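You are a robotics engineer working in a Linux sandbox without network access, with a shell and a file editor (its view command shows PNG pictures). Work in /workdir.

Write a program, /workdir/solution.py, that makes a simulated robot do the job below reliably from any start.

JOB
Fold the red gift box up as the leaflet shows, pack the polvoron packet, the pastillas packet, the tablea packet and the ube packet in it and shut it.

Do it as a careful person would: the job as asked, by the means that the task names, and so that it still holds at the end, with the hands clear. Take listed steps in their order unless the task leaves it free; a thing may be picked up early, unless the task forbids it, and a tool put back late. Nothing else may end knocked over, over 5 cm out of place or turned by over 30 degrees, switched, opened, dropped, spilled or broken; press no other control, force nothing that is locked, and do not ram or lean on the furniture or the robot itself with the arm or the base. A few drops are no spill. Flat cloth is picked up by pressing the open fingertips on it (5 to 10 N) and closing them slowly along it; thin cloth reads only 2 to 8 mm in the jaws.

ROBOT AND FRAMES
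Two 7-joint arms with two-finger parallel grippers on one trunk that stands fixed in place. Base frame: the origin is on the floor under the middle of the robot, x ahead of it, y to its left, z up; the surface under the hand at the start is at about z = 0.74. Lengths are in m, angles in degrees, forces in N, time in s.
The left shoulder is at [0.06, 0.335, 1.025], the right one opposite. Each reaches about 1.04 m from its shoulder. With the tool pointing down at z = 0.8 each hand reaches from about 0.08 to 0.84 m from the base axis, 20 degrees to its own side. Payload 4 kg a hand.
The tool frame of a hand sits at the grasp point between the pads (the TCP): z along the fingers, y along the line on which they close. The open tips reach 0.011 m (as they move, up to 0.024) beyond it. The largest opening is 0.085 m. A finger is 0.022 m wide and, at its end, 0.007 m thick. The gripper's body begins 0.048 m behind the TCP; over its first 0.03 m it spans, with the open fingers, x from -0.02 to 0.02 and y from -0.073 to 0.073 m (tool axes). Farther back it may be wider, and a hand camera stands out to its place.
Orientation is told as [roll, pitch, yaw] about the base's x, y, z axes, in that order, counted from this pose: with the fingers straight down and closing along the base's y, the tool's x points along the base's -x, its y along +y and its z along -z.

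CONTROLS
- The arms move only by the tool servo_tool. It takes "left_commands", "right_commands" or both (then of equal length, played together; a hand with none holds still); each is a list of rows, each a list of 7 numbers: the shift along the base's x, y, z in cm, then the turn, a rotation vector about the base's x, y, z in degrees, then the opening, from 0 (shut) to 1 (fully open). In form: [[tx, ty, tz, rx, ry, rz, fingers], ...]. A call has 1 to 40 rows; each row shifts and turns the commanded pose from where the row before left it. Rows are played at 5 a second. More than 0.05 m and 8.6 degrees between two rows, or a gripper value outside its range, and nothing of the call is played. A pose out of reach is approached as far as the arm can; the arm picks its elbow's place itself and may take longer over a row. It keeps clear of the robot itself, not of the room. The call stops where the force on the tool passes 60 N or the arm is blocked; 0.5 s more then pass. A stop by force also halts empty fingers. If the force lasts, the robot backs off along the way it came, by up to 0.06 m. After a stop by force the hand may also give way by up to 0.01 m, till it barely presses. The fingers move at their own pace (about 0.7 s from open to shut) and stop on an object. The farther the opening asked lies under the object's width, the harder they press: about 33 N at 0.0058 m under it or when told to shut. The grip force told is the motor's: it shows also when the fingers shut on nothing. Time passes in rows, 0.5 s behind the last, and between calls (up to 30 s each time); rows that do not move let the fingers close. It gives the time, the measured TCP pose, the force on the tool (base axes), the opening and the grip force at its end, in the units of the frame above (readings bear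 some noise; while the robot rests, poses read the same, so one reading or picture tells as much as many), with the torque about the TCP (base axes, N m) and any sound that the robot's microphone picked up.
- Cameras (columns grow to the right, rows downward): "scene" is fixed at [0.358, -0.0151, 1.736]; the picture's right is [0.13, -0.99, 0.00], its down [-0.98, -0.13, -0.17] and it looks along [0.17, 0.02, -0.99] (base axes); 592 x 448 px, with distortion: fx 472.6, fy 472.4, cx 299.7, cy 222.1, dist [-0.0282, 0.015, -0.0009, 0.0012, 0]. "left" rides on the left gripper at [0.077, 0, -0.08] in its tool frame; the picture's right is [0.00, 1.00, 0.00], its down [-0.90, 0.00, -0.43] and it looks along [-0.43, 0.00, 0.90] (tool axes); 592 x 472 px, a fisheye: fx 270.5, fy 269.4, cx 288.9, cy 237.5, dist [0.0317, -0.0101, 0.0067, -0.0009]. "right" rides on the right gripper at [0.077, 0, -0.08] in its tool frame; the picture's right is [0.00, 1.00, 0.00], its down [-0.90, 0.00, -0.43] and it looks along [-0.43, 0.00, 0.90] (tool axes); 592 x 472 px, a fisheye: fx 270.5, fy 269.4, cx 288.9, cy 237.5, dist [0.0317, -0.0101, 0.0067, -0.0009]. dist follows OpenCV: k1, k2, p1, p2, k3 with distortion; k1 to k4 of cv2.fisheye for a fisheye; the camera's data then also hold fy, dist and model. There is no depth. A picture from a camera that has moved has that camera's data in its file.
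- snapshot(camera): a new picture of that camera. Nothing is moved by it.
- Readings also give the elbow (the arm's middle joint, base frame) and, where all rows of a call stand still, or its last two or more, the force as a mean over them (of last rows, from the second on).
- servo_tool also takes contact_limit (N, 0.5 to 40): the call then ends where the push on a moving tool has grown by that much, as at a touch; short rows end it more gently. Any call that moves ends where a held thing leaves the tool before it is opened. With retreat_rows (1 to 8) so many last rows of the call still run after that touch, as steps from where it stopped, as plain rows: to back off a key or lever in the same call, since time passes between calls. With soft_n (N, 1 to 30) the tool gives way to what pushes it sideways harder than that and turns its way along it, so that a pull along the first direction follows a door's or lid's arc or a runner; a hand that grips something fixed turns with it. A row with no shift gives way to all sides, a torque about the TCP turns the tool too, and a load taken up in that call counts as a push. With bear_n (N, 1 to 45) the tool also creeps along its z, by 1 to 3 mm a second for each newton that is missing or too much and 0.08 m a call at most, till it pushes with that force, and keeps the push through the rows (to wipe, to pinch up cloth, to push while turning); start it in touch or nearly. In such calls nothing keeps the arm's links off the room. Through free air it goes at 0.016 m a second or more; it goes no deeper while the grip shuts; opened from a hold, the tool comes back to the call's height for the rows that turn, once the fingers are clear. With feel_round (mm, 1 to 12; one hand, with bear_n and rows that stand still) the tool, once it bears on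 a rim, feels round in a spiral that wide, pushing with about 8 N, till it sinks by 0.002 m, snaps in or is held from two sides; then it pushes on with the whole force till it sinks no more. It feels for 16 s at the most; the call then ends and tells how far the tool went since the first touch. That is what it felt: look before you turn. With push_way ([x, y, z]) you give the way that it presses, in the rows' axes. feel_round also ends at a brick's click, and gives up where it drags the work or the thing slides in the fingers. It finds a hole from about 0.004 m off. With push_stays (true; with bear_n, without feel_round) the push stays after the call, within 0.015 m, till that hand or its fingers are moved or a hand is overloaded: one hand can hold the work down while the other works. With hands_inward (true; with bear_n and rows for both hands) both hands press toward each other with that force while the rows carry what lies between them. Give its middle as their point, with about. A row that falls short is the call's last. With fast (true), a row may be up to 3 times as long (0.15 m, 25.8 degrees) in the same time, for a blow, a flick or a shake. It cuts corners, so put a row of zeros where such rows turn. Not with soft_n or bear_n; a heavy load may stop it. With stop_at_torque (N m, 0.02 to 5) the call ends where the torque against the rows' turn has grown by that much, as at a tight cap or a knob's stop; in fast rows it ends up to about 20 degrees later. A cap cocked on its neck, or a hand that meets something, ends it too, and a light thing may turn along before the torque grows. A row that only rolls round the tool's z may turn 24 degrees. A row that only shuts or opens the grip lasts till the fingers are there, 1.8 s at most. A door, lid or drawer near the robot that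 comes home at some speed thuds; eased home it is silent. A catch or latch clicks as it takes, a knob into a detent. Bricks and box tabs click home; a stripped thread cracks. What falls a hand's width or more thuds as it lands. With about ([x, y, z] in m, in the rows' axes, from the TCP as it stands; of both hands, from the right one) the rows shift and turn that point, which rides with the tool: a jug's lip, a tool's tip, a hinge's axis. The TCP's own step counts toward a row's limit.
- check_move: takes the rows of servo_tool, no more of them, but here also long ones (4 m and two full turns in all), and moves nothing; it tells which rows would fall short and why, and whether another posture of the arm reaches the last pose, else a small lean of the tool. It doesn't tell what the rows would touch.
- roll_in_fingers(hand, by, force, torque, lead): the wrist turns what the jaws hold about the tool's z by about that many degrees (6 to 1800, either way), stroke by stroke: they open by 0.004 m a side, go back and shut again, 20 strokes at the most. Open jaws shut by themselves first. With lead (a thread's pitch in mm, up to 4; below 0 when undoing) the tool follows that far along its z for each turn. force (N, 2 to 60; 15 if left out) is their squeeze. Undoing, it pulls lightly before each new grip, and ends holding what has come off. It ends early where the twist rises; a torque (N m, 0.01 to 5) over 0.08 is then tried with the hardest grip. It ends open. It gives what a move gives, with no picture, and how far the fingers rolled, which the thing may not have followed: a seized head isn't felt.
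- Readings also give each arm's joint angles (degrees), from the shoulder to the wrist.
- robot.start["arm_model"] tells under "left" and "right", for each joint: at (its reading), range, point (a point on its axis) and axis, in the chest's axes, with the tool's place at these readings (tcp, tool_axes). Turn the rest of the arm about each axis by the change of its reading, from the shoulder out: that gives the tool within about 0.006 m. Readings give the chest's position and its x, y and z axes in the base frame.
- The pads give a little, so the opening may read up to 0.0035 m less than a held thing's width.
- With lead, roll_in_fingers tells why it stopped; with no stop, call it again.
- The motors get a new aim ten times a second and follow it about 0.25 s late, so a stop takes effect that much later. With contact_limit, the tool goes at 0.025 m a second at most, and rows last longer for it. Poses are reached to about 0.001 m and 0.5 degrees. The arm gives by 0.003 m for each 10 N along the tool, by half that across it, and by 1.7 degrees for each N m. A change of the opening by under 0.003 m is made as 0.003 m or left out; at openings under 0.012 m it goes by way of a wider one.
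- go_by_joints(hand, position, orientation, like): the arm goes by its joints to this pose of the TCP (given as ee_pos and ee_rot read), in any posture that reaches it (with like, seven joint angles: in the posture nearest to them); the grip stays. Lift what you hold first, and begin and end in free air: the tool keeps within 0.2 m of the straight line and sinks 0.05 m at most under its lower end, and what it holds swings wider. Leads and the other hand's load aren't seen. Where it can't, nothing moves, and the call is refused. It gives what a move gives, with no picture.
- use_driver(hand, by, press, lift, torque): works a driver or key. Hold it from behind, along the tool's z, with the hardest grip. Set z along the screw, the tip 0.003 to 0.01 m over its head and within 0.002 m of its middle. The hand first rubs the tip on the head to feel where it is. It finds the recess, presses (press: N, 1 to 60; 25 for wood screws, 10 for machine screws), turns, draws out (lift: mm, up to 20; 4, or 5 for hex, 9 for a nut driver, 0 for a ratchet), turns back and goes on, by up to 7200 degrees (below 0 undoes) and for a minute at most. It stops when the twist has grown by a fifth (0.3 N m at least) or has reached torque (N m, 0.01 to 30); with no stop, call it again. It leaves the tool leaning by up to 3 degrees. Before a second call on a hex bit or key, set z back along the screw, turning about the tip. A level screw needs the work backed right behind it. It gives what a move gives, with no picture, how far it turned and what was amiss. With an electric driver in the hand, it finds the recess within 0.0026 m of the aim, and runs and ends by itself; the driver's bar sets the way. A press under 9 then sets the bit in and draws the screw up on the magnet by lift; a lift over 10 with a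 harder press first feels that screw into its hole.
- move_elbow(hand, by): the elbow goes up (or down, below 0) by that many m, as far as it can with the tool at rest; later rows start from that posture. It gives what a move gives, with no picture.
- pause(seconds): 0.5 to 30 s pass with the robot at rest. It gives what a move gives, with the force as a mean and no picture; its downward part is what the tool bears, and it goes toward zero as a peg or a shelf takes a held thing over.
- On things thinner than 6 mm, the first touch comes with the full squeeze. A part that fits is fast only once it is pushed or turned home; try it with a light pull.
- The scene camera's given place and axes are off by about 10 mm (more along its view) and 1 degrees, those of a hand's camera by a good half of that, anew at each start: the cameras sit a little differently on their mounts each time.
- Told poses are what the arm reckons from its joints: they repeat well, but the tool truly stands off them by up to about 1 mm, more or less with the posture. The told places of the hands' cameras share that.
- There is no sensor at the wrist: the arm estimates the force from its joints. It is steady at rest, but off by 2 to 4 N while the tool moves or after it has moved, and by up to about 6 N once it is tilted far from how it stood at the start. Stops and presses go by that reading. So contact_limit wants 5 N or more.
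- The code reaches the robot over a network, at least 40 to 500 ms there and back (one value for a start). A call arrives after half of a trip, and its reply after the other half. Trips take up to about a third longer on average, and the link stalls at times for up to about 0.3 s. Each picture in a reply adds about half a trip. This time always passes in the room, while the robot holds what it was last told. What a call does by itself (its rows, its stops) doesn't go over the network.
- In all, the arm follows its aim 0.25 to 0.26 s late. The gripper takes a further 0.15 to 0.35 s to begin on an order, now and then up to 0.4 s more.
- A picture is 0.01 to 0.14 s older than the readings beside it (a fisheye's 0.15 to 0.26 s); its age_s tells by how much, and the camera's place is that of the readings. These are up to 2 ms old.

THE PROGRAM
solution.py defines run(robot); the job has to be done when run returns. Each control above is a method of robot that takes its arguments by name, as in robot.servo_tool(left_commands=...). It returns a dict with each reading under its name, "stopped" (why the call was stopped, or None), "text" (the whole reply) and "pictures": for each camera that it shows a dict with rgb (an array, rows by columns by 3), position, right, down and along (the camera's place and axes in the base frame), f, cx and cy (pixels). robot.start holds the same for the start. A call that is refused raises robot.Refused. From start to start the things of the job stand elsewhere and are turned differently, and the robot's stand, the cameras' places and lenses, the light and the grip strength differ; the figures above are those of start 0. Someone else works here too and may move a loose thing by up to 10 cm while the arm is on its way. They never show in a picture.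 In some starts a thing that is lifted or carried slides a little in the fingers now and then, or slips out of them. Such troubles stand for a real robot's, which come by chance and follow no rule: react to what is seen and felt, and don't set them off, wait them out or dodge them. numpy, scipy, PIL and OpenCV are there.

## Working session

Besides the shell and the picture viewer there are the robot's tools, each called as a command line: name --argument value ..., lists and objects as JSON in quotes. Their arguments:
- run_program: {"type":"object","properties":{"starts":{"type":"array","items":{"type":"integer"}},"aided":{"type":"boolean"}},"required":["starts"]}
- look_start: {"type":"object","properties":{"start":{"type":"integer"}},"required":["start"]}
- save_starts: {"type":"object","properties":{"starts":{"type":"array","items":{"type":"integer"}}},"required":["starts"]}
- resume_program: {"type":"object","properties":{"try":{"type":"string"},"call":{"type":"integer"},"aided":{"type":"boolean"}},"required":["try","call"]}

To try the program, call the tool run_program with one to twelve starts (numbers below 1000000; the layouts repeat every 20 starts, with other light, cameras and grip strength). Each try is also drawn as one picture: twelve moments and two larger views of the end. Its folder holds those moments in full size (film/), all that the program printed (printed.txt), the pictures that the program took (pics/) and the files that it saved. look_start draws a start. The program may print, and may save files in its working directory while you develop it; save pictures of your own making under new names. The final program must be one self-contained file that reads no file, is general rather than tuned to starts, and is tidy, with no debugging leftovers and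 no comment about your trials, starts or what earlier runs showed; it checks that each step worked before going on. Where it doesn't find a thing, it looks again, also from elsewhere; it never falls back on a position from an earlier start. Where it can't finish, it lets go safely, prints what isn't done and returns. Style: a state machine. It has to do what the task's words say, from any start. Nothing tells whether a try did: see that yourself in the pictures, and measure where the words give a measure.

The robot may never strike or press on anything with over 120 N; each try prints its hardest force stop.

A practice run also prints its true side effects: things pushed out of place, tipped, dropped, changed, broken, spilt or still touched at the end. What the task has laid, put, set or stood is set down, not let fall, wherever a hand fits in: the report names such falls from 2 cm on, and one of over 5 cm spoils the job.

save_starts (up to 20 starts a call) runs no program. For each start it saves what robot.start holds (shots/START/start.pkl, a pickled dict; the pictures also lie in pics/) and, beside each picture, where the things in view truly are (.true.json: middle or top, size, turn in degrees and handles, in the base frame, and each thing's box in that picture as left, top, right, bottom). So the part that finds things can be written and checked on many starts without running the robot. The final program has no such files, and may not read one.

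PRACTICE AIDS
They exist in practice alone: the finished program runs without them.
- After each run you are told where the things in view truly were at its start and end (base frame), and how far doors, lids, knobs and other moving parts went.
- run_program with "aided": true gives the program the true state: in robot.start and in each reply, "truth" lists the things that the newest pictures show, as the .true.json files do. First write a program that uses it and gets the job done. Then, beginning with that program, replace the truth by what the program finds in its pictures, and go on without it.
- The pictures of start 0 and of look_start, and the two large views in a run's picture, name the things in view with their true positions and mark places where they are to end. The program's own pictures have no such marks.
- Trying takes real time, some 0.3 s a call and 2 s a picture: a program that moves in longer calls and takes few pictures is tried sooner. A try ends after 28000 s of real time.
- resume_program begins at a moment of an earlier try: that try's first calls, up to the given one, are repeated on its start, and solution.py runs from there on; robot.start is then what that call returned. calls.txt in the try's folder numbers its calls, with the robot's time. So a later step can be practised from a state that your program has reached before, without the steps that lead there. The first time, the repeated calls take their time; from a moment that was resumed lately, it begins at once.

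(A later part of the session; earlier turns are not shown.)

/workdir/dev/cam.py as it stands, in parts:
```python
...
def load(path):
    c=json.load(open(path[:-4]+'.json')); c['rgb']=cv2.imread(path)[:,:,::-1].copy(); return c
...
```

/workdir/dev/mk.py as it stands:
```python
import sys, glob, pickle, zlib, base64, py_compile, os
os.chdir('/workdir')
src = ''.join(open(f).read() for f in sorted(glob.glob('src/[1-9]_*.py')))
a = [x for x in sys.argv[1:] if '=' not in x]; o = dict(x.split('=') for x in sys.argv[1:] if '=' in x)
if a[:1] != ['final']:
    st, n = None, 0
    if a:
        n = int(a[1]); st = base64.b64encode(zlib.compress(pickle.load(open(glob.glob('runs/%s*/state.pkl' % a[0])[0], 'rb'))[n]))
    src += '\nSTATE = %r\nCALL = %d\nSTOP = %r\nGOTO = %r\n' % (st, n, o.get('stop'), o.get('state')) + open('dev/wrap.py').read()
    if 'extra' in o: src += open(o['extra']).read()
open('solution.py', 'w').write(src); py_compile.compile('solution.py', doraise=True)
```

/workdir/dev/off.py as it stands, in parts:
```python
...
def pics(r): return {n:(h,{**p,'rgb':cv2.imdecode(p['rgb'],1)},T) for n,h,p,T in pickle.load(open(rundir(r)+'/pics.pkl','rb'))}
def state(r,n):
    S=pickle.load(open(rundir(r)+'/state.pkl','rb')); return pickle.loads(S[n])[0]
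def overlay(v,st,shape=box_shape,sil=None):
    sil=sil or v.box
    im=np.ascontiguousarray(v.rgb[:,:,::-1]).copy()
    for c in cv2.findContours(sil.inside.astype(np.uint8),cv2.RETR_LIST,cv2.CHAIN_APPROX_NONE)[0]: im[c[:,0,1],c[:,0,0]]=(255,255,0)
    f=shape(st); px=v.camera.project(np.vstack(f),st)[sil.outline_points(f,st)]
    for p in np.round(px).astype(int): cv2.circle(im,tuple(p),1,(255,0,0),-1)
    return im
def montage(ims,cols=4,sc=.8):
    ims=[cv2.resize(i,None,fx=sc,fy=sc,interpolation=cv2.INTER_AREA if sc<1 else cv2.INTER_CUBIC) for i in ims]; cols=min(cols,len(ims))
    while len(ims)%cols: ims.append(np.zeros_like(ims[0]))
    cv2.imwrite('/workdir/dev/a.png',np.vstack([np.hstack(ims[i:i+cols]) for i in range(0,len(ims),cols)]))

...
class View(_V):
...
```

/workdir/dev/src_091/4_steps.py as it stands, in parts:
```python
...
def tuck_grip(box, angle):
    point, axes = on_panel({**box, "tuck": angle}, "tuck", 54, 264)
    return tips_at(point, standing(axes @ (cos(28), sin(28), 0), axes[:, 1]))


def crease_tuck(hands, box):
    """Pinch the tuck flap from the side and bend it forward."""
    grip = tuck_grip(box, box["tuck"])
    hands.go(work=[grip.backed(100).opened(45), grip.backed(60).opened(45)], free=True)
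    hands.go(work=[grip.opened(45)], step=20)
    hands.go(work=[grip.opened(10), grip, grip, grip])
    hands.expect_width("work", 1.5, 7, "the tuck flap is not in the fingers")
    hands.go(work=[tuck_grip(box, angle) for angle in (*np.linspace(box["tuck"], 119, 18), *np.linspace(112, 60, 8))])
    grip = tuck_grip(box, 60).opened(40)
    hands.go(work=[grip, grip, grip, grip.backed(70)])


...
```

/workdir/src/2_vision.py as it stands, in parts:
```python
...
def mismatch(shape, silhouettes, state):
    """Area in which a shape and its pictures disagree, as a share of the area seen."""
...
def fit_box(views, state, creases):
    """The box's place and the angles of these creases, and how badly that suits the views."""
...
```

run_program --starts '[103,104,110,112,117,118]' --aided true

```text
start 103: the program ran to its end; ended at 658 s after 326 calls; force stops 0; side effects: none; picture: runs/094_start103/film.png
truly, at the start (base frame, m): red gift box middle [0.386, -0.011, 0.741], turned -121.0 degrees; polvoron packet middle [0.41, 0.255, 0.751], turned -90.0 degrees; red gift box inside top [0.39, -0.013, 0.743], turned -121.0 degrees; pastillas packet middle [0.546, 0.291, 0.75], turned -97.0 degrees; tablea packet middle [0.408, -0.312, 0.752], turned -86.0 degrees; ube packet middle [0.559, -0.287, 0.749], turned -85.0 degrees; red gift box left inner wall middle [0.486, 0.155, 0.741], turned to 0.0 degrees (shut 90.0, open 0.0); red gift box left wall top middle [0.468, 0.126, 0.741], turned to 0.0 degrees (shut 90.0, open 0.0); red gift box left outer wall middle [0.45, 0.096, 0.741], turned to -0.0 degrees (shut 90.0, open 0.0); red gift box left front ear middle [0.369, 0.134, 0.741], turned to -0.0 degrees (shut 90.0, open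 0.0); red gift box left back ear middle [0.522, 0.043, 0.741], turned to 0.0 degrees (shut 90.0, open 0.0); red gift box right lid wing middle [0.487, -0.194, 0.741], turned to 0.0 degrees (shut 90.0, open 0.0); red gift box right back ear middle [0.403, -0.157, 0.741], turned to 0.0 degrees (shut 90.0, open 0.0); red gift box left lid wing middle [0.595, -0.013, 0.741], turned to 0.0 degrees (shut 90.0, open 0.0); red gift box lid middle [0.54, -0.103, 0.741], turned to -0.0 degrees (shut 90.0, open 0.0); red gift box front wall middle [0.309, 0.035, 0.741], turned to 0.0 degrees (shut 90.0, open 0.0)
truly, at the end (base frame, m): red gift box left wall top middle [0.484, 0.089, 0.805], turned to 88.2 degrees (shut 90.0, open 0.0); red gift box right wall top middle [0.491, -0.091, 0.805], turned to 89.0 degrees (shut 90.0, open 0.0); red gift box left outer wall middle [0.484, 0.092, 0.773], turned to 89.6 degrees (shut 90.0, open 0.0); red gift box right outer wall middle [0.491, -0.095, 0.773], turned to 89.6 degrees (shut 90.0, open 0.0); red gift box left lid wing middle [0.485, 0.08, 0.779], turned to 90.8 degrees (shut 90.0, open 0.0); red gift box left inner wall middle [0.484, 0.085, 0.774], turned to 91.2 degrees (shut 90.0, open 0.0); red gift box right lid wing middle [0.491, -0.083, 0.779], turned to 90.0 degrees (shut 90.0, open 0.0); red gift box right inner wall middle [0.491, -0.088, 0.774], turned to 90.3 degrees (shut 90.0, open 0.0); red gift box lid middle [0.488, -0.001, 0.802], turned to 91.1 degrees (shut 90.0, open 0.0); red gift box back wall middle [0.546, 0.001, 0.773], turned to 91.2 degrees (shut 90.0, open 0.0); red gift box tuck flap middle [0.431, -0.004, 0.772], turned to 88.5 degrees (shut 90.0, open 0.0); red gift box front wall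 middle [0.428, -0.004, 0.773], turned to 89.2 degrees (shut 90.0, open 0.0); box leaflet middle [0.831, -0.017, 0.873], turned -86.0 degrees
truly, parts that move: red gift box left inner wall turns from 90 (shut) to 0 (open) degrees: 0 at the start, 0 to 110.3 on the way, 91.2 at the end; red gift box left wall top turns from 90 (shut) to 0 (open) degrees: 0 at the start, -0.1 to 93.4 on the way, 88.2 at the end; red gift box left outer wall turns from 90 (shut) to 0 (open) degrees: -0 at the start, -0 to 90.4 on the way, 89.6 at the end; red gift box left front ear turns from 90 (shut) to 0 (open) degrees: -0 at the start, -0 to 163.7 on the way, 89.5 at the end; red gift box left back ear turns from 90 (shut) to 0 (open) degrees: 0 at the start, -6.2 to 162.2 on the way, 89.5 at the end; red gift box right lid wing turns from 90 (shut) to 0 (open) degrees: 0 at the start, -1.3 to 172 on the way, 90 at the end; red gift box right back ear turns from 90 (shut) to 0 (open) degrees: 0 at the start, -29.1 to 155.7 on the way, 89.5 at the end; red gift box left lid wing turns from 90 (shut) to 0 (open) degrees: 0 at the start, -1 to 171.3 on the way, 90.8 at the end
The box is folded, packed and shut.

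start 104: the program ran to its end; ended at 784 s after 346 calls; force stops 0; side effects: none; picture: runs/094_start104/film.png
truly, at the start (base frame, m): red gift box middle [0.444, -0.114, 0.741], turned -95.0 degrees; polvoron packet middle [0.424, 0.207, 0.751], turned -91.0 degrees; red gift box inside top [0.448, -0.114, 0.743], turned -95.0 degrees; pastillas packet middle [0.575, 0.189, 0.75], turned -76.0 degrees; tablea packet middle [0.426, -0.402, 0.752], turned -113.0 degrees; ube packet middle [0.576, -0.42, 0.749], turned -92.0 degrees; red gift box right inner wall middle [0.428, -0.307, 0.741], turned to 0.0 degrees (shut 90.0, open 0.0); red gift box left inner wall middle [0.46, 0.08, 0.741], turned to 0.0 degrees (shut 90.0, open 0.0); red gift box left wall top middle [0.457, 0.045, 0.741], turned to 0.0 degrees (shut 90.0, open 0.0); red gift box left outer wall middle [0.454, 0.011, 0.741], turned to -0.0 degrees (shut 90.0, open 0.0); red gift box right wall top middle [0.431, -0.273, 0.741], turned to 0.0 degrees (shut 90.0, open 0.0); red gift box right back ear middle [0.524, -0.237, 0.741], turned to 0.0 degrees (shut 90.0, open 0.0); red gift box left front ear middle [0.364, 0.009, 0.741], turned to -0.0 degrees (shut 90.0, open 0.0); red gift box right lid wing middle [0.615, -0.233, 0.741], turned to 0.0 degrees (shut 90.0, open 0.0); red gift box left back ear middle [0.542, -0.005, 0.741], turned to 0.0 degrees (shut 90.0, open 0.0); red gift box right outer wall middle [0.434, -0.238, 0.741], turned to -0.0 degrees (shut 90.0, open 0.0)
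truly, at the end (base frame, m): red gift box right wall top middle [0.479, -0.086, 0.805], turned to 89.2 degrees (shut 90.0, open 0.0); red gift box left wall top middle [0.479, 0.094, 0.805], turned to 89.9 degrees (shut 90.0, open 0.0); red gift box right outer wall middle [0.479, -0.089, 0.773], turned to 89.6 degrees (shut 90.0, open 0.0); red gift box left outer wall middle [0.479, 0.098, 0.773], turned to 89.6 degrees (shut 90.0, open 0.0); red gift box right lid wing middle [0.479, -0.077, 0.779], turned to 92.5 degrees (shut 90.0, open 0.0); red gift box left lid wing middle [0.479, 0.085, 0.779], turned to 92.7 degrees (shut 90.0, open 0.0); red gift box right inner wall middle [0.479, -0.082, 0.774], turned to 90.1 degrees (shut 90.0, open 0.0); red gift box left inner wall middle [0.479, 0.091, 0.774], turned to 89.4 degrees (shut 90.0, open 0.0); red gift box lid middle [0.479, 0.004, 0.802], turned to 91.1 degrees (shut 90.0, open 0.0); red gift box back wall middle [0.537, 0.004, 0.773], turned to 91.2 degrees (shut 90.0, open 0.0); red gift box tuck flap middle [0.422, 0.004, 0.772], turned to 88.5 degrees (shut 90.0, open 0.0); red gift box front wall middle [0.419, 0.004, 0.773], turned to 89.2 degrees (shut 90.0, open 0.0); box leaflet middle [0.908, -0.104, 0.873], turned -90.0 degrees
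truly, parts that move: red gift box right inner wall turns from 90 (shut) to 0 (open) degrees: 0 at the start, 0 to 109.7 on the way, 90.1 at the end; red gift box left inner wall turns from 90 (shut) to 0 (open) degrees: 0 at the start, 0 to 100.1 on the way, 89.4 at the end; red gift box left wall top turns from 90 (shut) to 0 (open) degrees: 0 at the start, 0 to 98.4 on the way, 89.9 at the end; red gift box left outer wall turns from 90 (shut) to 0 (open) degrees: -0 at the start, -0 to 90.4 on the way, 89.6 at the end; red gift box right wall top turns from 90 (shut) to 0 (open) degrees: 0 at the start, 0 to 98.7 on the way, 89.2 at the end; red gift box right back ear turns from 90 (shut) to 0 (open) degrees: 0 at the start, -33 to 158.4 on the way, 89.5 at the end; red gift box left front ear turns from 90 (shut) to 0 (open) degrees: -0 at the start, -0 to 164.8 on the way, 89.5 at the end; red gift box right lid wing turns from 90 (shut) to 0 (open) degrees: 0 at the start, -8.9 to 172 on the way, 92.5 at the end
The box is folded, packed and shut.

start 110: the program ran to its end; ended at 670 s after 351 calls; force stops 0; side effects: none; picture: runs/094_start110/film.png
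truly, at the start (base frame, m): red gift box middle [0.417, -0.008, 0.741], turned -120.0 degrees; polvoron packet middle [0.422, 0.264, 0.751], turned -91.0 degrees; red gift box inside top [0.421, -0.01, 0.743], turned -120.0 degrees; pastillas packet middle [0.534, 0.246, 0.75], turned -105.0 degrees; tablea packet middle [0.388, -0.314, 0.752], turned -80.0 degrees; ube packet middle [0.511, -0.325, 0.749], turned -77.0 degrees; red gift box left inner wall middle [0.515, 0.16, 0.741], turned to 0.0 degrees (shut 90.0, open 0.0); red gift box left wall top middle [0.498, 0.13, 0.741], turned to 0.0 degrees (shut 90.0, open 0.0); red gift box left outer wall middle [0.48, 0.1, 0.741], turned to -0.0 degrees (shut 90.0, open 0.0); red gift box left front ear middle [0.399, 0.138, 0.741], turned to -0.0 degrees (shut 90.0, open 0.0); red gift box right lid wing middle [0.52, -0.19, 0.741], turned to 0.0 degrees (shut 90.0, open 0.0); red gift box right back ear middle [0.436, -0.153, 0.741], turned to 0.0 degrees (shut 90.0, open 0.0); red gift box left back ear middle [0.553, 0.048, 0.741], turned to 0.0 degrees (shut 90.0, open 0.0); red gift box lid middle [0.572, -0.098, 0.741], turned to -0.0 degrees (shut 90.0, open 0.0); red gift box back wall middle [0.495, -0.053, 0.741], turned to -0.0 degrees (shut 90.0, open 0.0); red gift box tuck flap middle [0.646, -0.141, 0.741], turned to -0.0 degrees (shut 90.0, open 0.0)
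truly, at the end (base frame, m): red gift box left wall top middle [0.477, 0.092, 0.805], turned to 86.7 degrees (shut 90.0, open 0.0); red gift box right wall top middle [0.478, -0.088, 0.805], turned to 90.3 degrees (shut 90.0, open 0.0); red gift box left outer wall middle [0.477, 0.096, 0.773], turned to 89.6 degrees (shut 90.0, open 0.0); red gift box right outer wall middle [0.478, -0.091, 0.773], turned to 89.6 degrees (shut 90.0, open 0.0); red gift box left lid wing middle [0.478, 0.084, 0.779], turned to 90.9 degrees (shut 90.0, open 0.0); red gift box right lid wing middle [0.479, -0.08, 0.779], turned to 90.7 degrees (shut 90.0, open 0.0); red gift box left inner wall middle [0.477, 0.089, 0.774], turned to 92.7 degrees (shut 90.0, open 0.0); red gift box right inner wall middle [0.478, -0.084, 0.773], turned to 89.1 degrees (shut 90.0, open 0.0); red gift box lid middle [0.478, 0.002, 0.802], turned to 91.1 degrees (shut 90.0, open 0.0); red gift box back wall middle [0.536, 0.003, 0.773], turned to 91.2 degrees (shut 90.0, open 0.0); red gift box tuck flap middle [0.421, 0.002, 0.772], turned to 88.5 degrees (shut 90.0, open 0.0); red gift box front wall middle [0.418, 0.002, 0.773], turned to 89.2 degrees (shut 90.0, open 0.0); box leaflet middle [0.849, 0.009, 0.873], turned -88.0 degrees
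truly, parts that move: red gift box left inner wall turns from 90 (shut) to 0 (open) degrees: 0 at the start, 0 to 109.9 on the way, 92.7 at the end; red gift box left wall top turns from 90 (shut) to 0 (open) degrees: 0 at the start, 0 to 98.8 on the way, 86.7 at the end; red gift box left outer wall turns from 90 (shut) to 0 (open) degrees: -0 at the start, -0 to 90.4 on the way, 89.6 at the end; red gift box left front ear turns from 90 (shut) to 0 (open) degrees: -0 at the start, -0 to 162.8 on the way, 89.5 at the end; red gift box right lid wing turns from 90 (shut) to 0 (open) degrees: 0 at the start, -1.6 to 172 on the way, 90.7 at the end; red gift box right back ear turns from 90 (shut) to 0 (open) degrees: 0 at the start, -33.1 to 155.1 on the way, 89.5 at the end; red gift box left back ear turns from 90 (shut) to 0 (open) degrees: 0 at the start, -13.3 to 159 on the way, 89.5 at the end; red gift box lid turns from 90 (shut) to 0 (open) degrees: -0 at the start, -43.8 to 91.1 on the way, 91.1 at the end
pack: the packet is not in the fingers
The box is folded, packed and shut.

start 112: the program ran to its end; ended at 719 s after 359 calls; force stops 0; side effects: none; picture: runs/094_start112/film.png
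truly, at the start (base frame, m): red gift box middle [0.429, 0.021, 0.741], turned -61.0 degrees; polvoron packet middle [0.406, 0.324, 0.751], turned -89.0 degrees; red gift box inside top [0.433, 0.023, 0.743], turned -61.0 degrees; pastillas packet middle [0.547, 0.298, 0.75], turned -68.0 degrees; tablea packet middle [0.416, -0.26, 0.752], turned -84.0 degrees; ube packet middle [0.52, -0.262, 0.749], turned -93.0 degrees; red gift box right inner wall middle [0.523, -0.149, 0.741], turned to 0.0 degrees (shut 90.0, open 0.0); red gift box right wall top middle [0.506, -0.119, 0.741], turned to 0.0 degrees (shut 90.0, open 0.0); red gift box right outer wall middle [0.489, -0.088, 0.741], turned to -0.0 degrees (shut 90.0, open 0.0); red gift box right front ear middle [0.407, -0.123, 0.741], turned to -0.0 degrees (shut 90.0, open 0.0); red gift box right back ear middle [0.563, -0.038, 0.741], turned to 0.0 degrees (shut 90.0, open 0.0); red gift box front wall middle [0.35, -0.022, 0.741], turned to 0.0 degrees (shut 90.0, open 0.0); red gift box right lid wing middle [0.638, 0.016, 0.741], turned to 0.0 degrees (shut 90.0, open 0.0); red gift box left lid wing middle [0.537, 0.2, 0.741], turned to 0.0 degrees (shut 90.0, open 0.0); red gift box left back ear middle [0.452, 0.166, 0.741], turned to 0.0 degrees (shut 90.0, open 0.0); red gift box back wall middle [0.509, 0.065, 0.741], turned to -0.0 degrees (shut 90.0, open 0.0)
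truly, at the end (base frame, m): red gift box right wall top middle [0.492, -0.089, 0.805], turned to 87.0 degrees (shut 90.0, open 0.0); red gift box left wall top middle [0.493, 0.091, 0.805], turned to 88.5 degrees (shut 90.0, open 0.0); red gift box right outer wall middle [0.492, -0.093, 0.773], turned to 89.6 degrees (shut 90.0, open 0.0); red gift box left outer wall middle [0.493, 0.094, 0.773], turned to 89.6 degrees (shut 90.0, open 0.0); red gift box right lid wing middle [0.493, -0.081, 0.779], turned to 90.1 degrees (shut 90.0, open 0.0); red gift box right inner wall middle [0.492, -0.085, 0.774], turned to 92.3 degrees (shut 90.0, open 0.0); red gift box left lid wing middle [0.494, 0.082, 0.779], turned to 92.5 degrees (shut 90.0, open 0.0); red gift box left inner wall middle [0.493, 0.087, 0.774], turned to 90.8 degrees (shut 90.0, open 0.0); red gift box lid middle [0.493, 0.001, 0.802], turned to 91.1 degrees (shut 90.0, open 0.0); red gift box back wall middle [0.551, 0.001, 0.773], turned to 91.1 degrees (shut 90.0, open 0.0); red gift box tuck flap middle [0.436, 0.001, 0.772], turned to 88.4 degrees (shut 90.0, open 0.0); red gift box front wall middle [0.433, 0.001, 0.773], turned to 89.2 degrees (shut 90.0, open 0.0); box leaflet middle [0.863, 0.0, 0.873], turned -94.0 degrees
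truly, parts that move: red gift box right inner wall turns from 90 (shut) to 0 (open) degrees: 0 at the start, 0 to 110.2 on the way, 92.3 at the end; red gift box right wall top turns from 90 (shut) to 0 (open) degrees: 0 at the start, -0.1 to 98.3 on the way, 87 at the end; red gift box right outer wall turns from 90 (shut) to 0 (open) degrees: -0 at the start, -0 to 90.4 on the way, 89.6 at the end; red gift box right front ear turns from 90 (shut) to 0 (open) degrees: -0 at the start, -0 to 164.3 on the way, 89.5 at the end; red gift box right back ear turns from 90 (shut) to 0 (open) degrees: 0 at the start, -12.9 to 161.9 on the way, 89.5 at the end; red gift box front wall turns from 90 (shut) to 0 (open) degrees: 0 at the start, 0 to 127.9 on the way, 89.2 at the end; red gift box right lid wing turns from 90 (shut) to 0 (open) degrees: 0 at the start, -0.9 to 170.9 on the way, 90.1 at the end; red gift box left lid wing turns from 90 (shut) to 0 (open) degrees: 0 at the start, -1.3 to 171.6 on the way, 92.5 at the end
flaps: the tuck flap is not in the fingers
flaps: the tuck flap is not in the fingers
The box is folded, packed and shut.

start 117: the program ran to its end; ended at 770 s after 329 calls; force stops 0; side effects: none; picture: runs/094_start117/film.png
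truly, at the start (base frame, m): red gift box middle [0.359, 0.045, 0.741], turned -113.0 degrees; polvoron packet middle [0.333, 0.332, 0.751], turned -94.0 degrees; red gift box inside top [0.362, 0.044, 0.743], turned -113.0 degrees; pastillas packet middle [0.478, 0.338, 0.75], turned -81.0 degrees; tablea packet middle [0.352, -0.267, 0.752], turned -83.0 degrees; ube packet middle [0.51, -0.28, 0.749], turned -107.0 degrees; red gift box left inner wall middle [0.435, 0.224, 0.741], turned to 0.0 degrees (shut 90.0, open 0.0); red gift box left wall top middle [0.422, 0.192, 0.741], turned to 0.0 degrees (shut 90.0, open 0.0); red gift box right lid wing middle [0.483, -0.122, 0.741], turned to 0.0 degrees (shut 90.0, open 0.0); red gift box right back ear middle [0.395, -0.097, 0.741], turned to 0.0 degrees (shut 90.0, open 0.0); red gift box left outer wall middle [0.408, 0.16, 0.741], turned to -0.0 degrees (shut 90.0, open 0.0); red gift box left back ear middle [0.486, 0.117, 0.741], turned to 0.0 degrees (shut 90.0, open 0.0); red gift box lid middle [0.524, -0.025, 0.741], turned to -0.0 degrees (shut 90.0, open 0.0); red gift box back wall middle [0.442, 0.01, 0.741], turned to -0.0 degrees (shut 90.0, open 0.0); red gift box right outer wall middle [0.31, -0.07, 0.741], turned to -0.0 degrees (shut 90.0, open 0.0); red gift box right wall top middle [0.296, -0.102, 0.741], turned to 0.0 degrees (shut 90.0, open 0.0)
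truly, at the end (base frame, m): red gift box right wall top middle [0.489, -0.089, 0.805], turned to 87.3 degrees (shut 90.0, open 0.0); red gift box left wall top middle [0.486, 0.091, 0.805], turned to 87.4 degrees (shut 90.0, open 0.0); red gift box right outer wall middle [0.489, -0.093, 0.773], turned to 89.6 degrees (shut 90.0, open 0.0); red gift box left outer wall middle [0.486, 0.094, 0.773], turned to 89.6 degrees (shut 90.0, open 0.0); red gift box right lid wing middle [0.489, -0.081, 0.779], turned to 89.3 degrees (shut 90.0, open 0.0); red gift box right inner wall middle [0.489, -0.085, 0.774], turned to 92.0 degrees (shut 90.0, open 0.0); red gift box left lid wing middle [0.487, 0.082, 0.779], turned to 92.6 degrees (shut 90.0, open 0.0); red gift box left inner wall middle [0.486, 0.087, 0.774], turned to 91.9 degrees (shut 90.0, open 0.0); red gift box lid middle [0.488, 0.001, 0.802], turned to 91.5 degrees (shut 90.0, open 0.0); red gift box back wall middle [0.546, 0.002, 0.773], turned to 90.8 degrees (shut 90.0, open 0.0); red gift box front wall middle [0.428, 0.0, 0.773], turned to 89.6 degrees (shut 90.0, open 0.0); box leaflet middle [0.778, 0.024, 0.873], turned -93.0 degrees
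truly, parts that move: red gift box left inner wall turns from 90 (shut) to 0 (open) degrees: 0 at the start, 0 to 108.9 on the way, 91.9 at the end; red gift box left wall top turns from 90 (shut) to 0 (open) degrees: 0 at the start, 0 to 99 on the way, 87.4 at the end; red gift box right lid wing turns from 90 (shut) to 0 (open) degrees: 0 at the start, -1.6 to 172 on the way, 89.3 at the end; red gift box right back ear turns from 90 (shut) to 0 (open) degrees: 0 at the start, -7.3 to 161 on the way, 89.5 at the end; red gift box left outer wall turns from 90 (shut) to 0 (open) degrees: -0 at the start, -0 to 90.4 on the way, 89.6 at the end; red gift box left back ear turns from 90 (shut) to 0 (open) degrees: 0 at the start, -29.9 to 157 on the way, 89.5 at the end; red gift box lid turns from 90 (shut) to 0 (open) degrees: -0 at the start, -36.4 to 91.5 on the way, 91.5 at the end; red gift box back wall turns from 90 (shut) to 0 (open) degrees: -0 at the start, -0.5 to 144.6 on the way, 90.8 at the end
The box is folded, packed and shut.

start 118: the program ran to its end; ended at 801 s after 363 calls; force stops 0; side effects: none; picture: runs/094_start118/film.png
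truly, at the start (base frame, m): red gift box middle [0.387, -0.063, 0.741], turned -60.0 degrees; polvoron packet middle [0.357, 0.241, 0.751], turned -90.0 degrees; red gift box inside top [0.39, -0.061, 0.743], turned -60.0 degrees; pastillas packet middle [0.48, 0.241, 0.75], turned -119.0 degrees; tablea packet middle [0.347, -0.374, 0.752], turned -112.0 degrees; ube packet middle [0.475, -0.356, 0.749], turned -102.0 degrees; red gift box left lid wing middle [0.491, 0.117, 0.741], turned to 0.0 degrees (shut 90.0, open 0.0); red gift box left back ear middle [0.406, 0.082, 0.741], turned to 0.0 degrees (shut 90.0, open 0.0); red gift box right inner wall middle [0.483, -0.232, 0.741], turned to 0.0 degrees (shut 90.0, open 0.0); red gift box right wall top middle [0.466, -0.202, 0.741], turned to 0.0 degrees (shut 90.0, open 0.0); red gift box lid middle [0.542, 0.026, 0.741], turned to -0.0 degrees (shut 90.0, open 0.0); red gift box back wall middle [0.465, -0.018, 0.741], turned to -0.0 degrees (shut 90.0, open 0.0); red gift box left outer wall middle [0.325, 0.045, 0.741], turned to -0.0 degrees (shut 90.0, open 0.0); red gift box left wall top middle [0.307, 0.075, 0.741], turned to 0.0 degrees (shut 90.0, open 0.0); red gift box right outer wall middle [0.449, -0.172, 0.741], turned to -0.0 degrees (shut 90.0, open 0.0); red gift box left inner wall middle [0.29, 0.105, 0.741], turned to 0.0 degrees (shut 90.0, open 0.0)
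truly, at the end (base frame, m): red gift box left wall top middle [0.484, 0.081, 0.805], turned to 89.3 degrees (shut 90.0, open 0.0); red gift box right wall top middle [0.486, -0.099, 0.805], turned to 87.2 degrees (shut 90.0, open 0.0); red gift box left outer wall middle [0.484, 0.084, 0.773], turned to 89.6 degrees (shut 90.0, open 0.0); red gift box right outer wall middle [0.486, -0.103, 0.773], turned to 89.6 degrees (shut 90.0, open 0.0); red gift box left lid wing middle [0.484, 0.072, 0.779], turned to 93.0 degrees (shut 90.0, open 0.0); red gift box left inner wall middle [0.484, 0.077, 0.774], turned to 90.0 degrees (shut 90.0, open 0.0); red gift box right lid wing middle [0.486, -0.09, 0.779], turned to 91.5 degrees (shut 90.0, open 0.0); red gift box right inner wall middle [0.486, -0.095, 0.774], turned to 92.2 degrees (shut 90.0, open 0.0); red gift box lid middle [0.485, -0.009, 0.802], turned to 91.1 degrees (shut 90.0, open 0.0); red gift box back wall middle [0.543, -0.008, 0.773], turned to 91.2 degrees (shut 90.0, open 0.0); red gift box tuck flap middle [0.428, -0.01, 0.772], turned to 88.5 degrees (shut 90.0, open 0.0); red gift box front wall middle [0.425, -0.01, 0.773], turned to 89.2 degrees (shut 90.0, open 0.0); box leaflet middle [0.809, -0.041, 0.873], turned -90.0 degrees
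truly, parts that move: red gift box left lid wing turns from 90 (shut) to 0 (open) degrees: 0 at the start, -6.4 to 164.7 on the way, 93 at the end; red gift box left back ear turns from 90 (shut) to 0 (open) degrees: 0 at the start, -12.1 to 161.4 on the way, 89.5 at the end; red gift box right inner wall turns from 90 (shut) to 0 (open) degrees: 0 at the start, 0 to 109.5 on the way, 92.2 at the end; red gift box right wall top turns from 90 (shut) to 0 (open) degrees: 0 at the start, -0.1 to 98.2 on the way, 87.2 at the end; red gift box lid turns from 90 (shut) to 0 (open) degrees: -0 at the start, -41.8 to 91.1 on the way, 91.1 at the end; red gift box back wall turns from 90 (shut) to 0 (open) degrees: -0 at the start, -0.6 to 148 on the way, 91.2 at the end; red gift box left outer wall turns from 90 (shut) to 0 (open) degrees: -0 at the start, -0 to 90.4 on the way, 89.6 at the end; red gift box left wall top turns from 90 (shut) to 0 (open) degrees: 0 at the start, 0 to 98.7 on the way, 89.3 at the end
pack: the packet is not in the fingers
The box is folded, packed and shut.
```

```bash
cd /workdir; cp dev/solution_093.py solution.py; grep -n -B7 -A1 "SETBACK" runs/094_start112/log.txt | cut -c1-190; grep "^== .* flaps" runs/094_start112/log.txt | cut -c1-200; grep mount runs/094_start112/log.txt; for s in 110 118; do grep -B2 "SETBACK" runs/094_start$s/log.txt | cut -c1-260; done; echo; grep -h "fold_back.*w[0-9] " runs/094_start110/log.txt | head -3 | cut -c1-160
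```

```text
273-271 check every row is in reach
274-272 take_wall:892  L(-91 -21 115) F(-1 1 1) w40 j102,49,52,107 box(0 -2 0)  
275-273 take_wall:893  L(-90 -16 63) F(0 1 1) w40 j104,55,47,102 box(0 -2 0)  
276-274 take_wall:894  L(-90 -16 64) F(-1 1 1) w10 j104,55,47,102 box(0 -2 0)  
277-275 crease_tuck:984  R(128 136 224) F(2 2 -4) w45 j46,-18,90,58 box(0 -2 0)  
278-276 crease_tuck:985  R(76 118 203) F(1 2 -4) w45 j54,-19,81,59 box(0 -2 0)  
279-277 crease_tuck:986  R(76 117 203) F(0 3 -5) w9 j55,-18,80,59 box(0 -2 0) Lid -20 T -12 
280:== SETBACK the tuck flap is not in the fingers
281-278 let_go:1308  R(138 140 278) F(-0 2 -6) w34 j42,-20,95,53 box(0 -2 0) T -1 
--
287-284 check every row is in reach
288-285 take_wall:892  L(-89 -23 114) F(-1 2 1) w41 j103,49,52,106 box(0 -3 0)  
289-286 take_wall:893  L(-89 -15 64) F(-1 1 1) w41 j104,55,47,102 box(0 -3 0)  
290-287 take_wall:894  L(-90 -15 65) F(-1 1 0) w10 j104,55,47,102 box(0 -3 0)  
291-288 crease_tuck:984  R(128 140 224) F(1 2 -6) w45 j45,-18,90,59 box(0 -3 0)  
292-289 crease_tuck:985  R(75 120 201) F(-0 2 -5) w45 j54,-18,80,60 box(0 -3 0)  
293-290 crease_tuck:986  R(75 121 201) F(-1 2 -5) w8 j54,-18,80,60 box(0 -3 0) Lid -22 T -11 
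294:== SETBACK the tuck flap is not in the fingers
295-291 let_go:1308  R(137 143 277) F(1 2 -4) w33 j42,-19,94,54 box(0 -3 0) Lid -20 T -1 
== 269 flaps (495 1 -0.3) err(2.3 0.5 -0.3) Lid -16/-18 T -28/0
== 282 flaps (496 1 -0.3) err(2.6 0.2 -0.3) Lid -18/-20 T -25/-1
== 295 flaps (495 1 -0.3) err(2.3 -0.4 -0.3) Lid -18/-20 T -25/-1
== 313 flaps (495 1 -0.3) err(2.0 0.6 0.7) Lid -18/-20 T 57/60 RWg 90/92
== 325 flaps (495 1 0.2) err(2.0 0.3 0.2) Lid -17/-18 T 59/60 LWg 103/92 RWg 90/90
mount [-5.14 -4.9   1.72 -0.19 -0.21 -0.04 -3.5   1.67 -5.11  0.03  0.33 -0.11] z 739.6
246 pick_up:1101  R(287 -108 32) F(1 -1 2) w60 j128,36,23,61 box(-1 -3 0) tab(193 -81 12 y-77 t0) 
247 pick_up:1103  R(287 -108 32) F(0 -0 2) w0 j128,37,23,61 box(-1 -3 0)  
== SETBACK the packet is not in the fingers
271 stow:1123  R(158 -11 97) F(2 -0 -2) w0 j104,48,57,119 box(-0 -2 -0) ube(174 -12 9 y-2 t0) stopped in row 19 (right hand): the held thing left the tool; the commanded pose is now the measured one
272 stow:1123  L(-207 2 178) F(-0 0 -0) w85 j105,-2,43,86 R(27 -20 120) F(1 0 0) w0 j92,45,64,110 box(-0 -2 -0)  
== SETBACK the packet is not in the fingers

54 fold_back:797  L(-47 -83 72) F(0 -2 3) w3 j136,30,-14,-2 box(-4 0 -0) tilt14 F 62 LR 6 LW 2 
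57 fold_back:800  R(117 106 79) F(1 1 3) w3 j61,-24,83,23 box(-5 0 -0) tilt14 RBE 18 
58 fold_back:803  L(-33 -83 46) F(0 -3 2) w3 j124,31,8,-4 R(122 99 37) F(1 2 4) w3 j75,-21,65,34 box(-0 -1 -0) B 12 LW 1 RBE 36 
```

```bash
cd /workdir; for d in runs/083_* runs/090_* runs/091_* runs/094_*; do grep -m1 "^== .* flaps" $d/log.txt | sed 's/.*err([^)]*)//' | tr '\n' '|'; done; echo; cat > dev/t1.py <<'E'
exec(open('/workdir/dev/off.py').read())
r='094_start112'; P=pics(r); st=state(r,269)['box']
vs=[View(P[n][0],P[n][1]) for n in (268,269)]
montage([overlay(v,st) for v in vs],2,.9)
for t in (-40,-28,-15,0,15,30,45,60): print(t, '%.4f'%mismatch(box_shape,[v.box for v in vs],{**st,'tuck':t}))
E
python3 dev/t1.py
```

```text
 Lid -14/-16| Lid -14/-15| Lid -17/-18| Lid -16/-16| Lid -15/-16| Lid -16/-18| Lid -15/-17| Lid -14/-15| Lid -17/-17| Lid -17/-18| Lid -16/-18| Lid -16/-17| Lid -17/-17| Lid -14/-17| Lid -17/-18| Lid -16/-18| Lid -16/-17| Lid -13/-14| Lid -15/-17 T -30/-0| Lid -14/-15| Lid -15/-18 T -15/-0| Lid -16/-17| Lid -15/-17| Lid -14/-14| Lid -13/-14| Lid -16/-18| Lid -16/-18| Lid -16/-18 T -28/0| Lid -14/-14 LWg 10/10| Lid -16/-18 RWg 9/8|
-40 0.0419
-28 0.0408
-15 0.0447
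0 0.0529
15 0.0864
30 0.1251
45 0.1684
60 0.1950
```

View /workdir/dev/a.png

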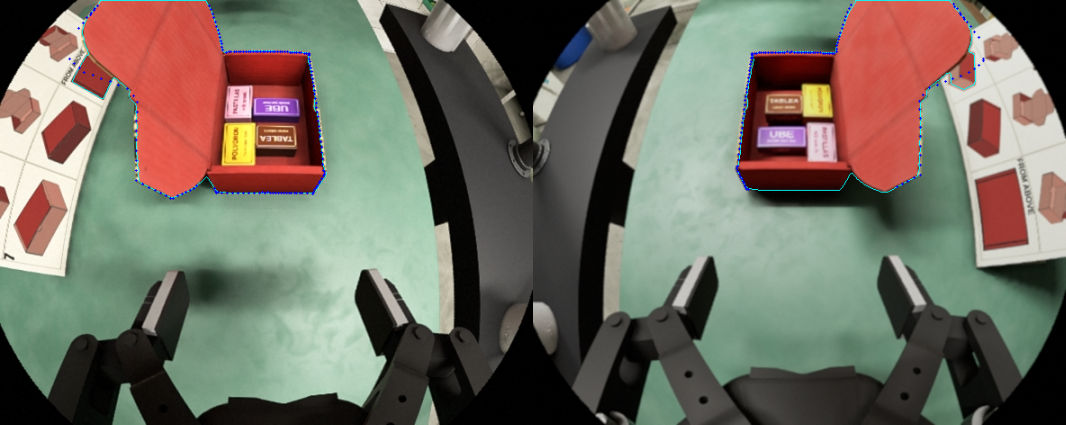

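```bash
cd /workdir; python3 - <<'E'
p='src/4_steps.py'; s=open(p).read()
s=s.replace('''    grip = tuck_grip(box, box["tuck"])
''','''    first = max(box["tuck"], 0)  # red drawings on the leaflet behind it can make it seem bent back
    grip = tuck_grip(box, first)
''')
s=s.replace('np.linspace(box["tuck"], 119, 18)','np.linspace(first, 119, 18)')
open(p,'w').write(s)
E
diff dev/src_091/4_steps.py src/4_steps.py; ls runs/093_start110/pics | grep png | head -24 | tr '\n' ' '; echo; sed -n 38,75p runs/093_start110/calls.txt | awk '{printf "%s:%s:%s ", $1,$2,substr($4,1,5)}'; echo; grep -n "^==" runs/094_start110/log.txt | head -5 | cut -c1-120
```

```text
291c291,292
<     grip = tuck_grip(box, box["tuck"])
---
>     first = max(box["tuck"], 0)  # red drawings on the leaflet behind it can make it seem bent back
>     grip = tuck_grip(box, first)
296c297
<     hands.go(work=[tuck_grip(box, angle) for angle in (*np.linspace(box["tuck"], 119, 18), *np.linspace(112, 60, 8))])
---
>     hands.go(work=[tuck_grip(box, angle) for angle in (*np.linspace(first, 119, 18), *np.linspace(112, 60, 8))])
000_left.png 000_right.png 000_scene.png 008_left.png 009_right.png 011_left.png 012_right.png 015_left.png 016_right.png 018_left.png 019_right.png 022_left.png 023_right.png 027_left.png 028_right.png 048_left.png 049_right.png 061_left.png 062_right.png 077_left.png 078_right.png 090_left.png 091_right.png 120_left.png 
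38:64.7:servo 39:64.8:snaps 40:64.9:snaps 41:65.8:check 42:65.8:check 43:68.7:servo 44:70.3:servo 45:72.8:servo 46:75.4:servo 47:78.0:servo 48:81.1:servo 49:81.2:snaps 50:81.3:snaps 51:85.2:servo 52:86.7:servo 53:88.9:servo 54:90.2:servo 55:94.3:servo 56:95.8:servo 57:97.8:servo 58:101.5:servo 59:105.5:servo 60:110.7:servo 61:110.8:snaps 62:110.9:snaps 63:111.8:check 64:112.0:check 65:112.1:check 66:115.5:servo 67:117.0:servo 68:119.0:servo 69:120.4:servo 70:123.1:servo 71:126.4:servo 72:126.5:snaps 73:126.7:snaps 74:130.6:servo 75:132.1:servo 
1:== 0 survey (450 0 0.0)  
11:== 19 front (418 -8 -30.3) err(1.3 0.3 -0.3) 
31:== 40 front (420 -9 -30.0) err(1.4 -0.7 0.0) F 66/65
32:== 40 back (420 -9 -30.0) err(1.4 -0.7 0.0) F 66/65
66:== 75 back (451 -28 -0.1) err(0.7 -0.3 -0.1) F 63/62 B 76/74 Lid -20/-18 LBE -13/-13 RBE -5/-4
```

```bash
cd /workdir; python3 - <<'E'
import cv2,numpy as np
d='runs/093_start110/pics/'
ims=[cv2.resize(cv2.imread(d+f+'.png'),None,fx=.55,fy=.55,interpolation=cv2.INTER_AREA) for f in ('061_left','062_right','077_left','078_right')]
cv2.imwrite('dev/a.png',np.hstack(ims))
E
python3 - <<'E'
import json
exec(open('/workdir/dev/off.py').read())
st=state('094_start110',75)['box']; st.update(back=0,lid=0,**{'left back ear':0,'right back ear':0})
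d='/workdir/runs/093_start110/pics/'
for pair in (('061_left','062_right'),('077_left','078_right')):
    vs=[]
    for f in pair:
        j=json.load(open(d+f+'.json')); j['rgb']=cv2.imread(d+f+'.png')[:,:,::-1]; vs.append(View(f[4:],j))
    fit,w=fit_box(vs,st,['front','back','left back ear','right back ear'])
    print({k:round(float(fit[k]),1) for k in ('x','y','yaw','front','back','left back ear','right back ear')},round(w,3))
E
```

```text
{'x': 449.7, 'y': -28.5, 'yaw': -0.1, 'front': 65.7, 'back': 0.3, 'left back ear': -0.4, 'right back ear': 0.3} 0.014
{'x': 459.5, 'y': -14.0, 'yaw': 3.1, 'front': 61.4, 'back': 0.8, 'left back ear': 0.5, 'right back ear': 0.3} 0.012
```

View /workdir/dev/a.png

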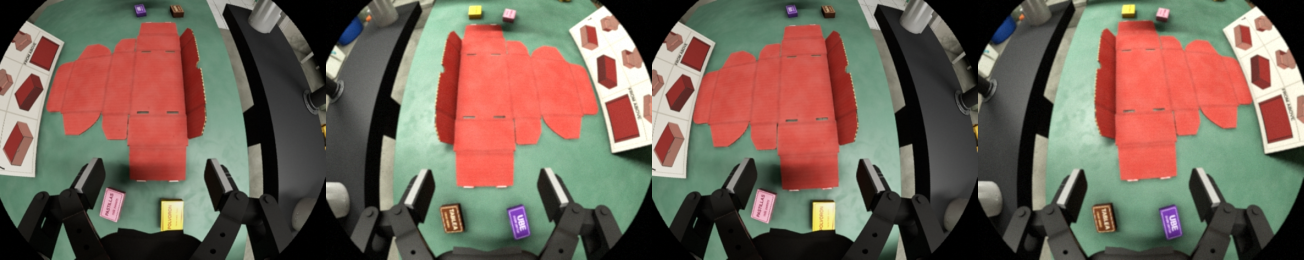

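```bash
cd /workdir; python3 dev/mk.py final; awk 'length>120' solution.py; diff dev/solution_093.py solution.py; cp solution.py dev/solution_095.py; tail -12 solution.py
```

```text
983c983,984
<     grip = tuck_grip(box, box["tuck"])
---
>     first = max(box["tuck"], 0)  # red drawings on the leaflet behind it can make it seem bent back
>     grip = tuck_grip(box, first)
988c989
<     hands.go(work=[tuck_grip(box, angle) for angle in (*np.linspace(box["tuck"], 119, 18), *np.linspace(112, 60, 8))])
---
>     hands.go(work=[tuck_grip(box, angle) for angle in (*np.linspace(first, 119, 18), *np.linspace(112, 60, 8))])
        return "shut"


def run(robot):
    job = Job(robot)
    try:
        job.run()
    except (Stuck, robot.Refused) as trouble:
        job.let_go()
        print(f"Stopped: {trouble}. Not done: {job.undone()}.")
    else:
        print("The box is folded, packed and shut.")
```

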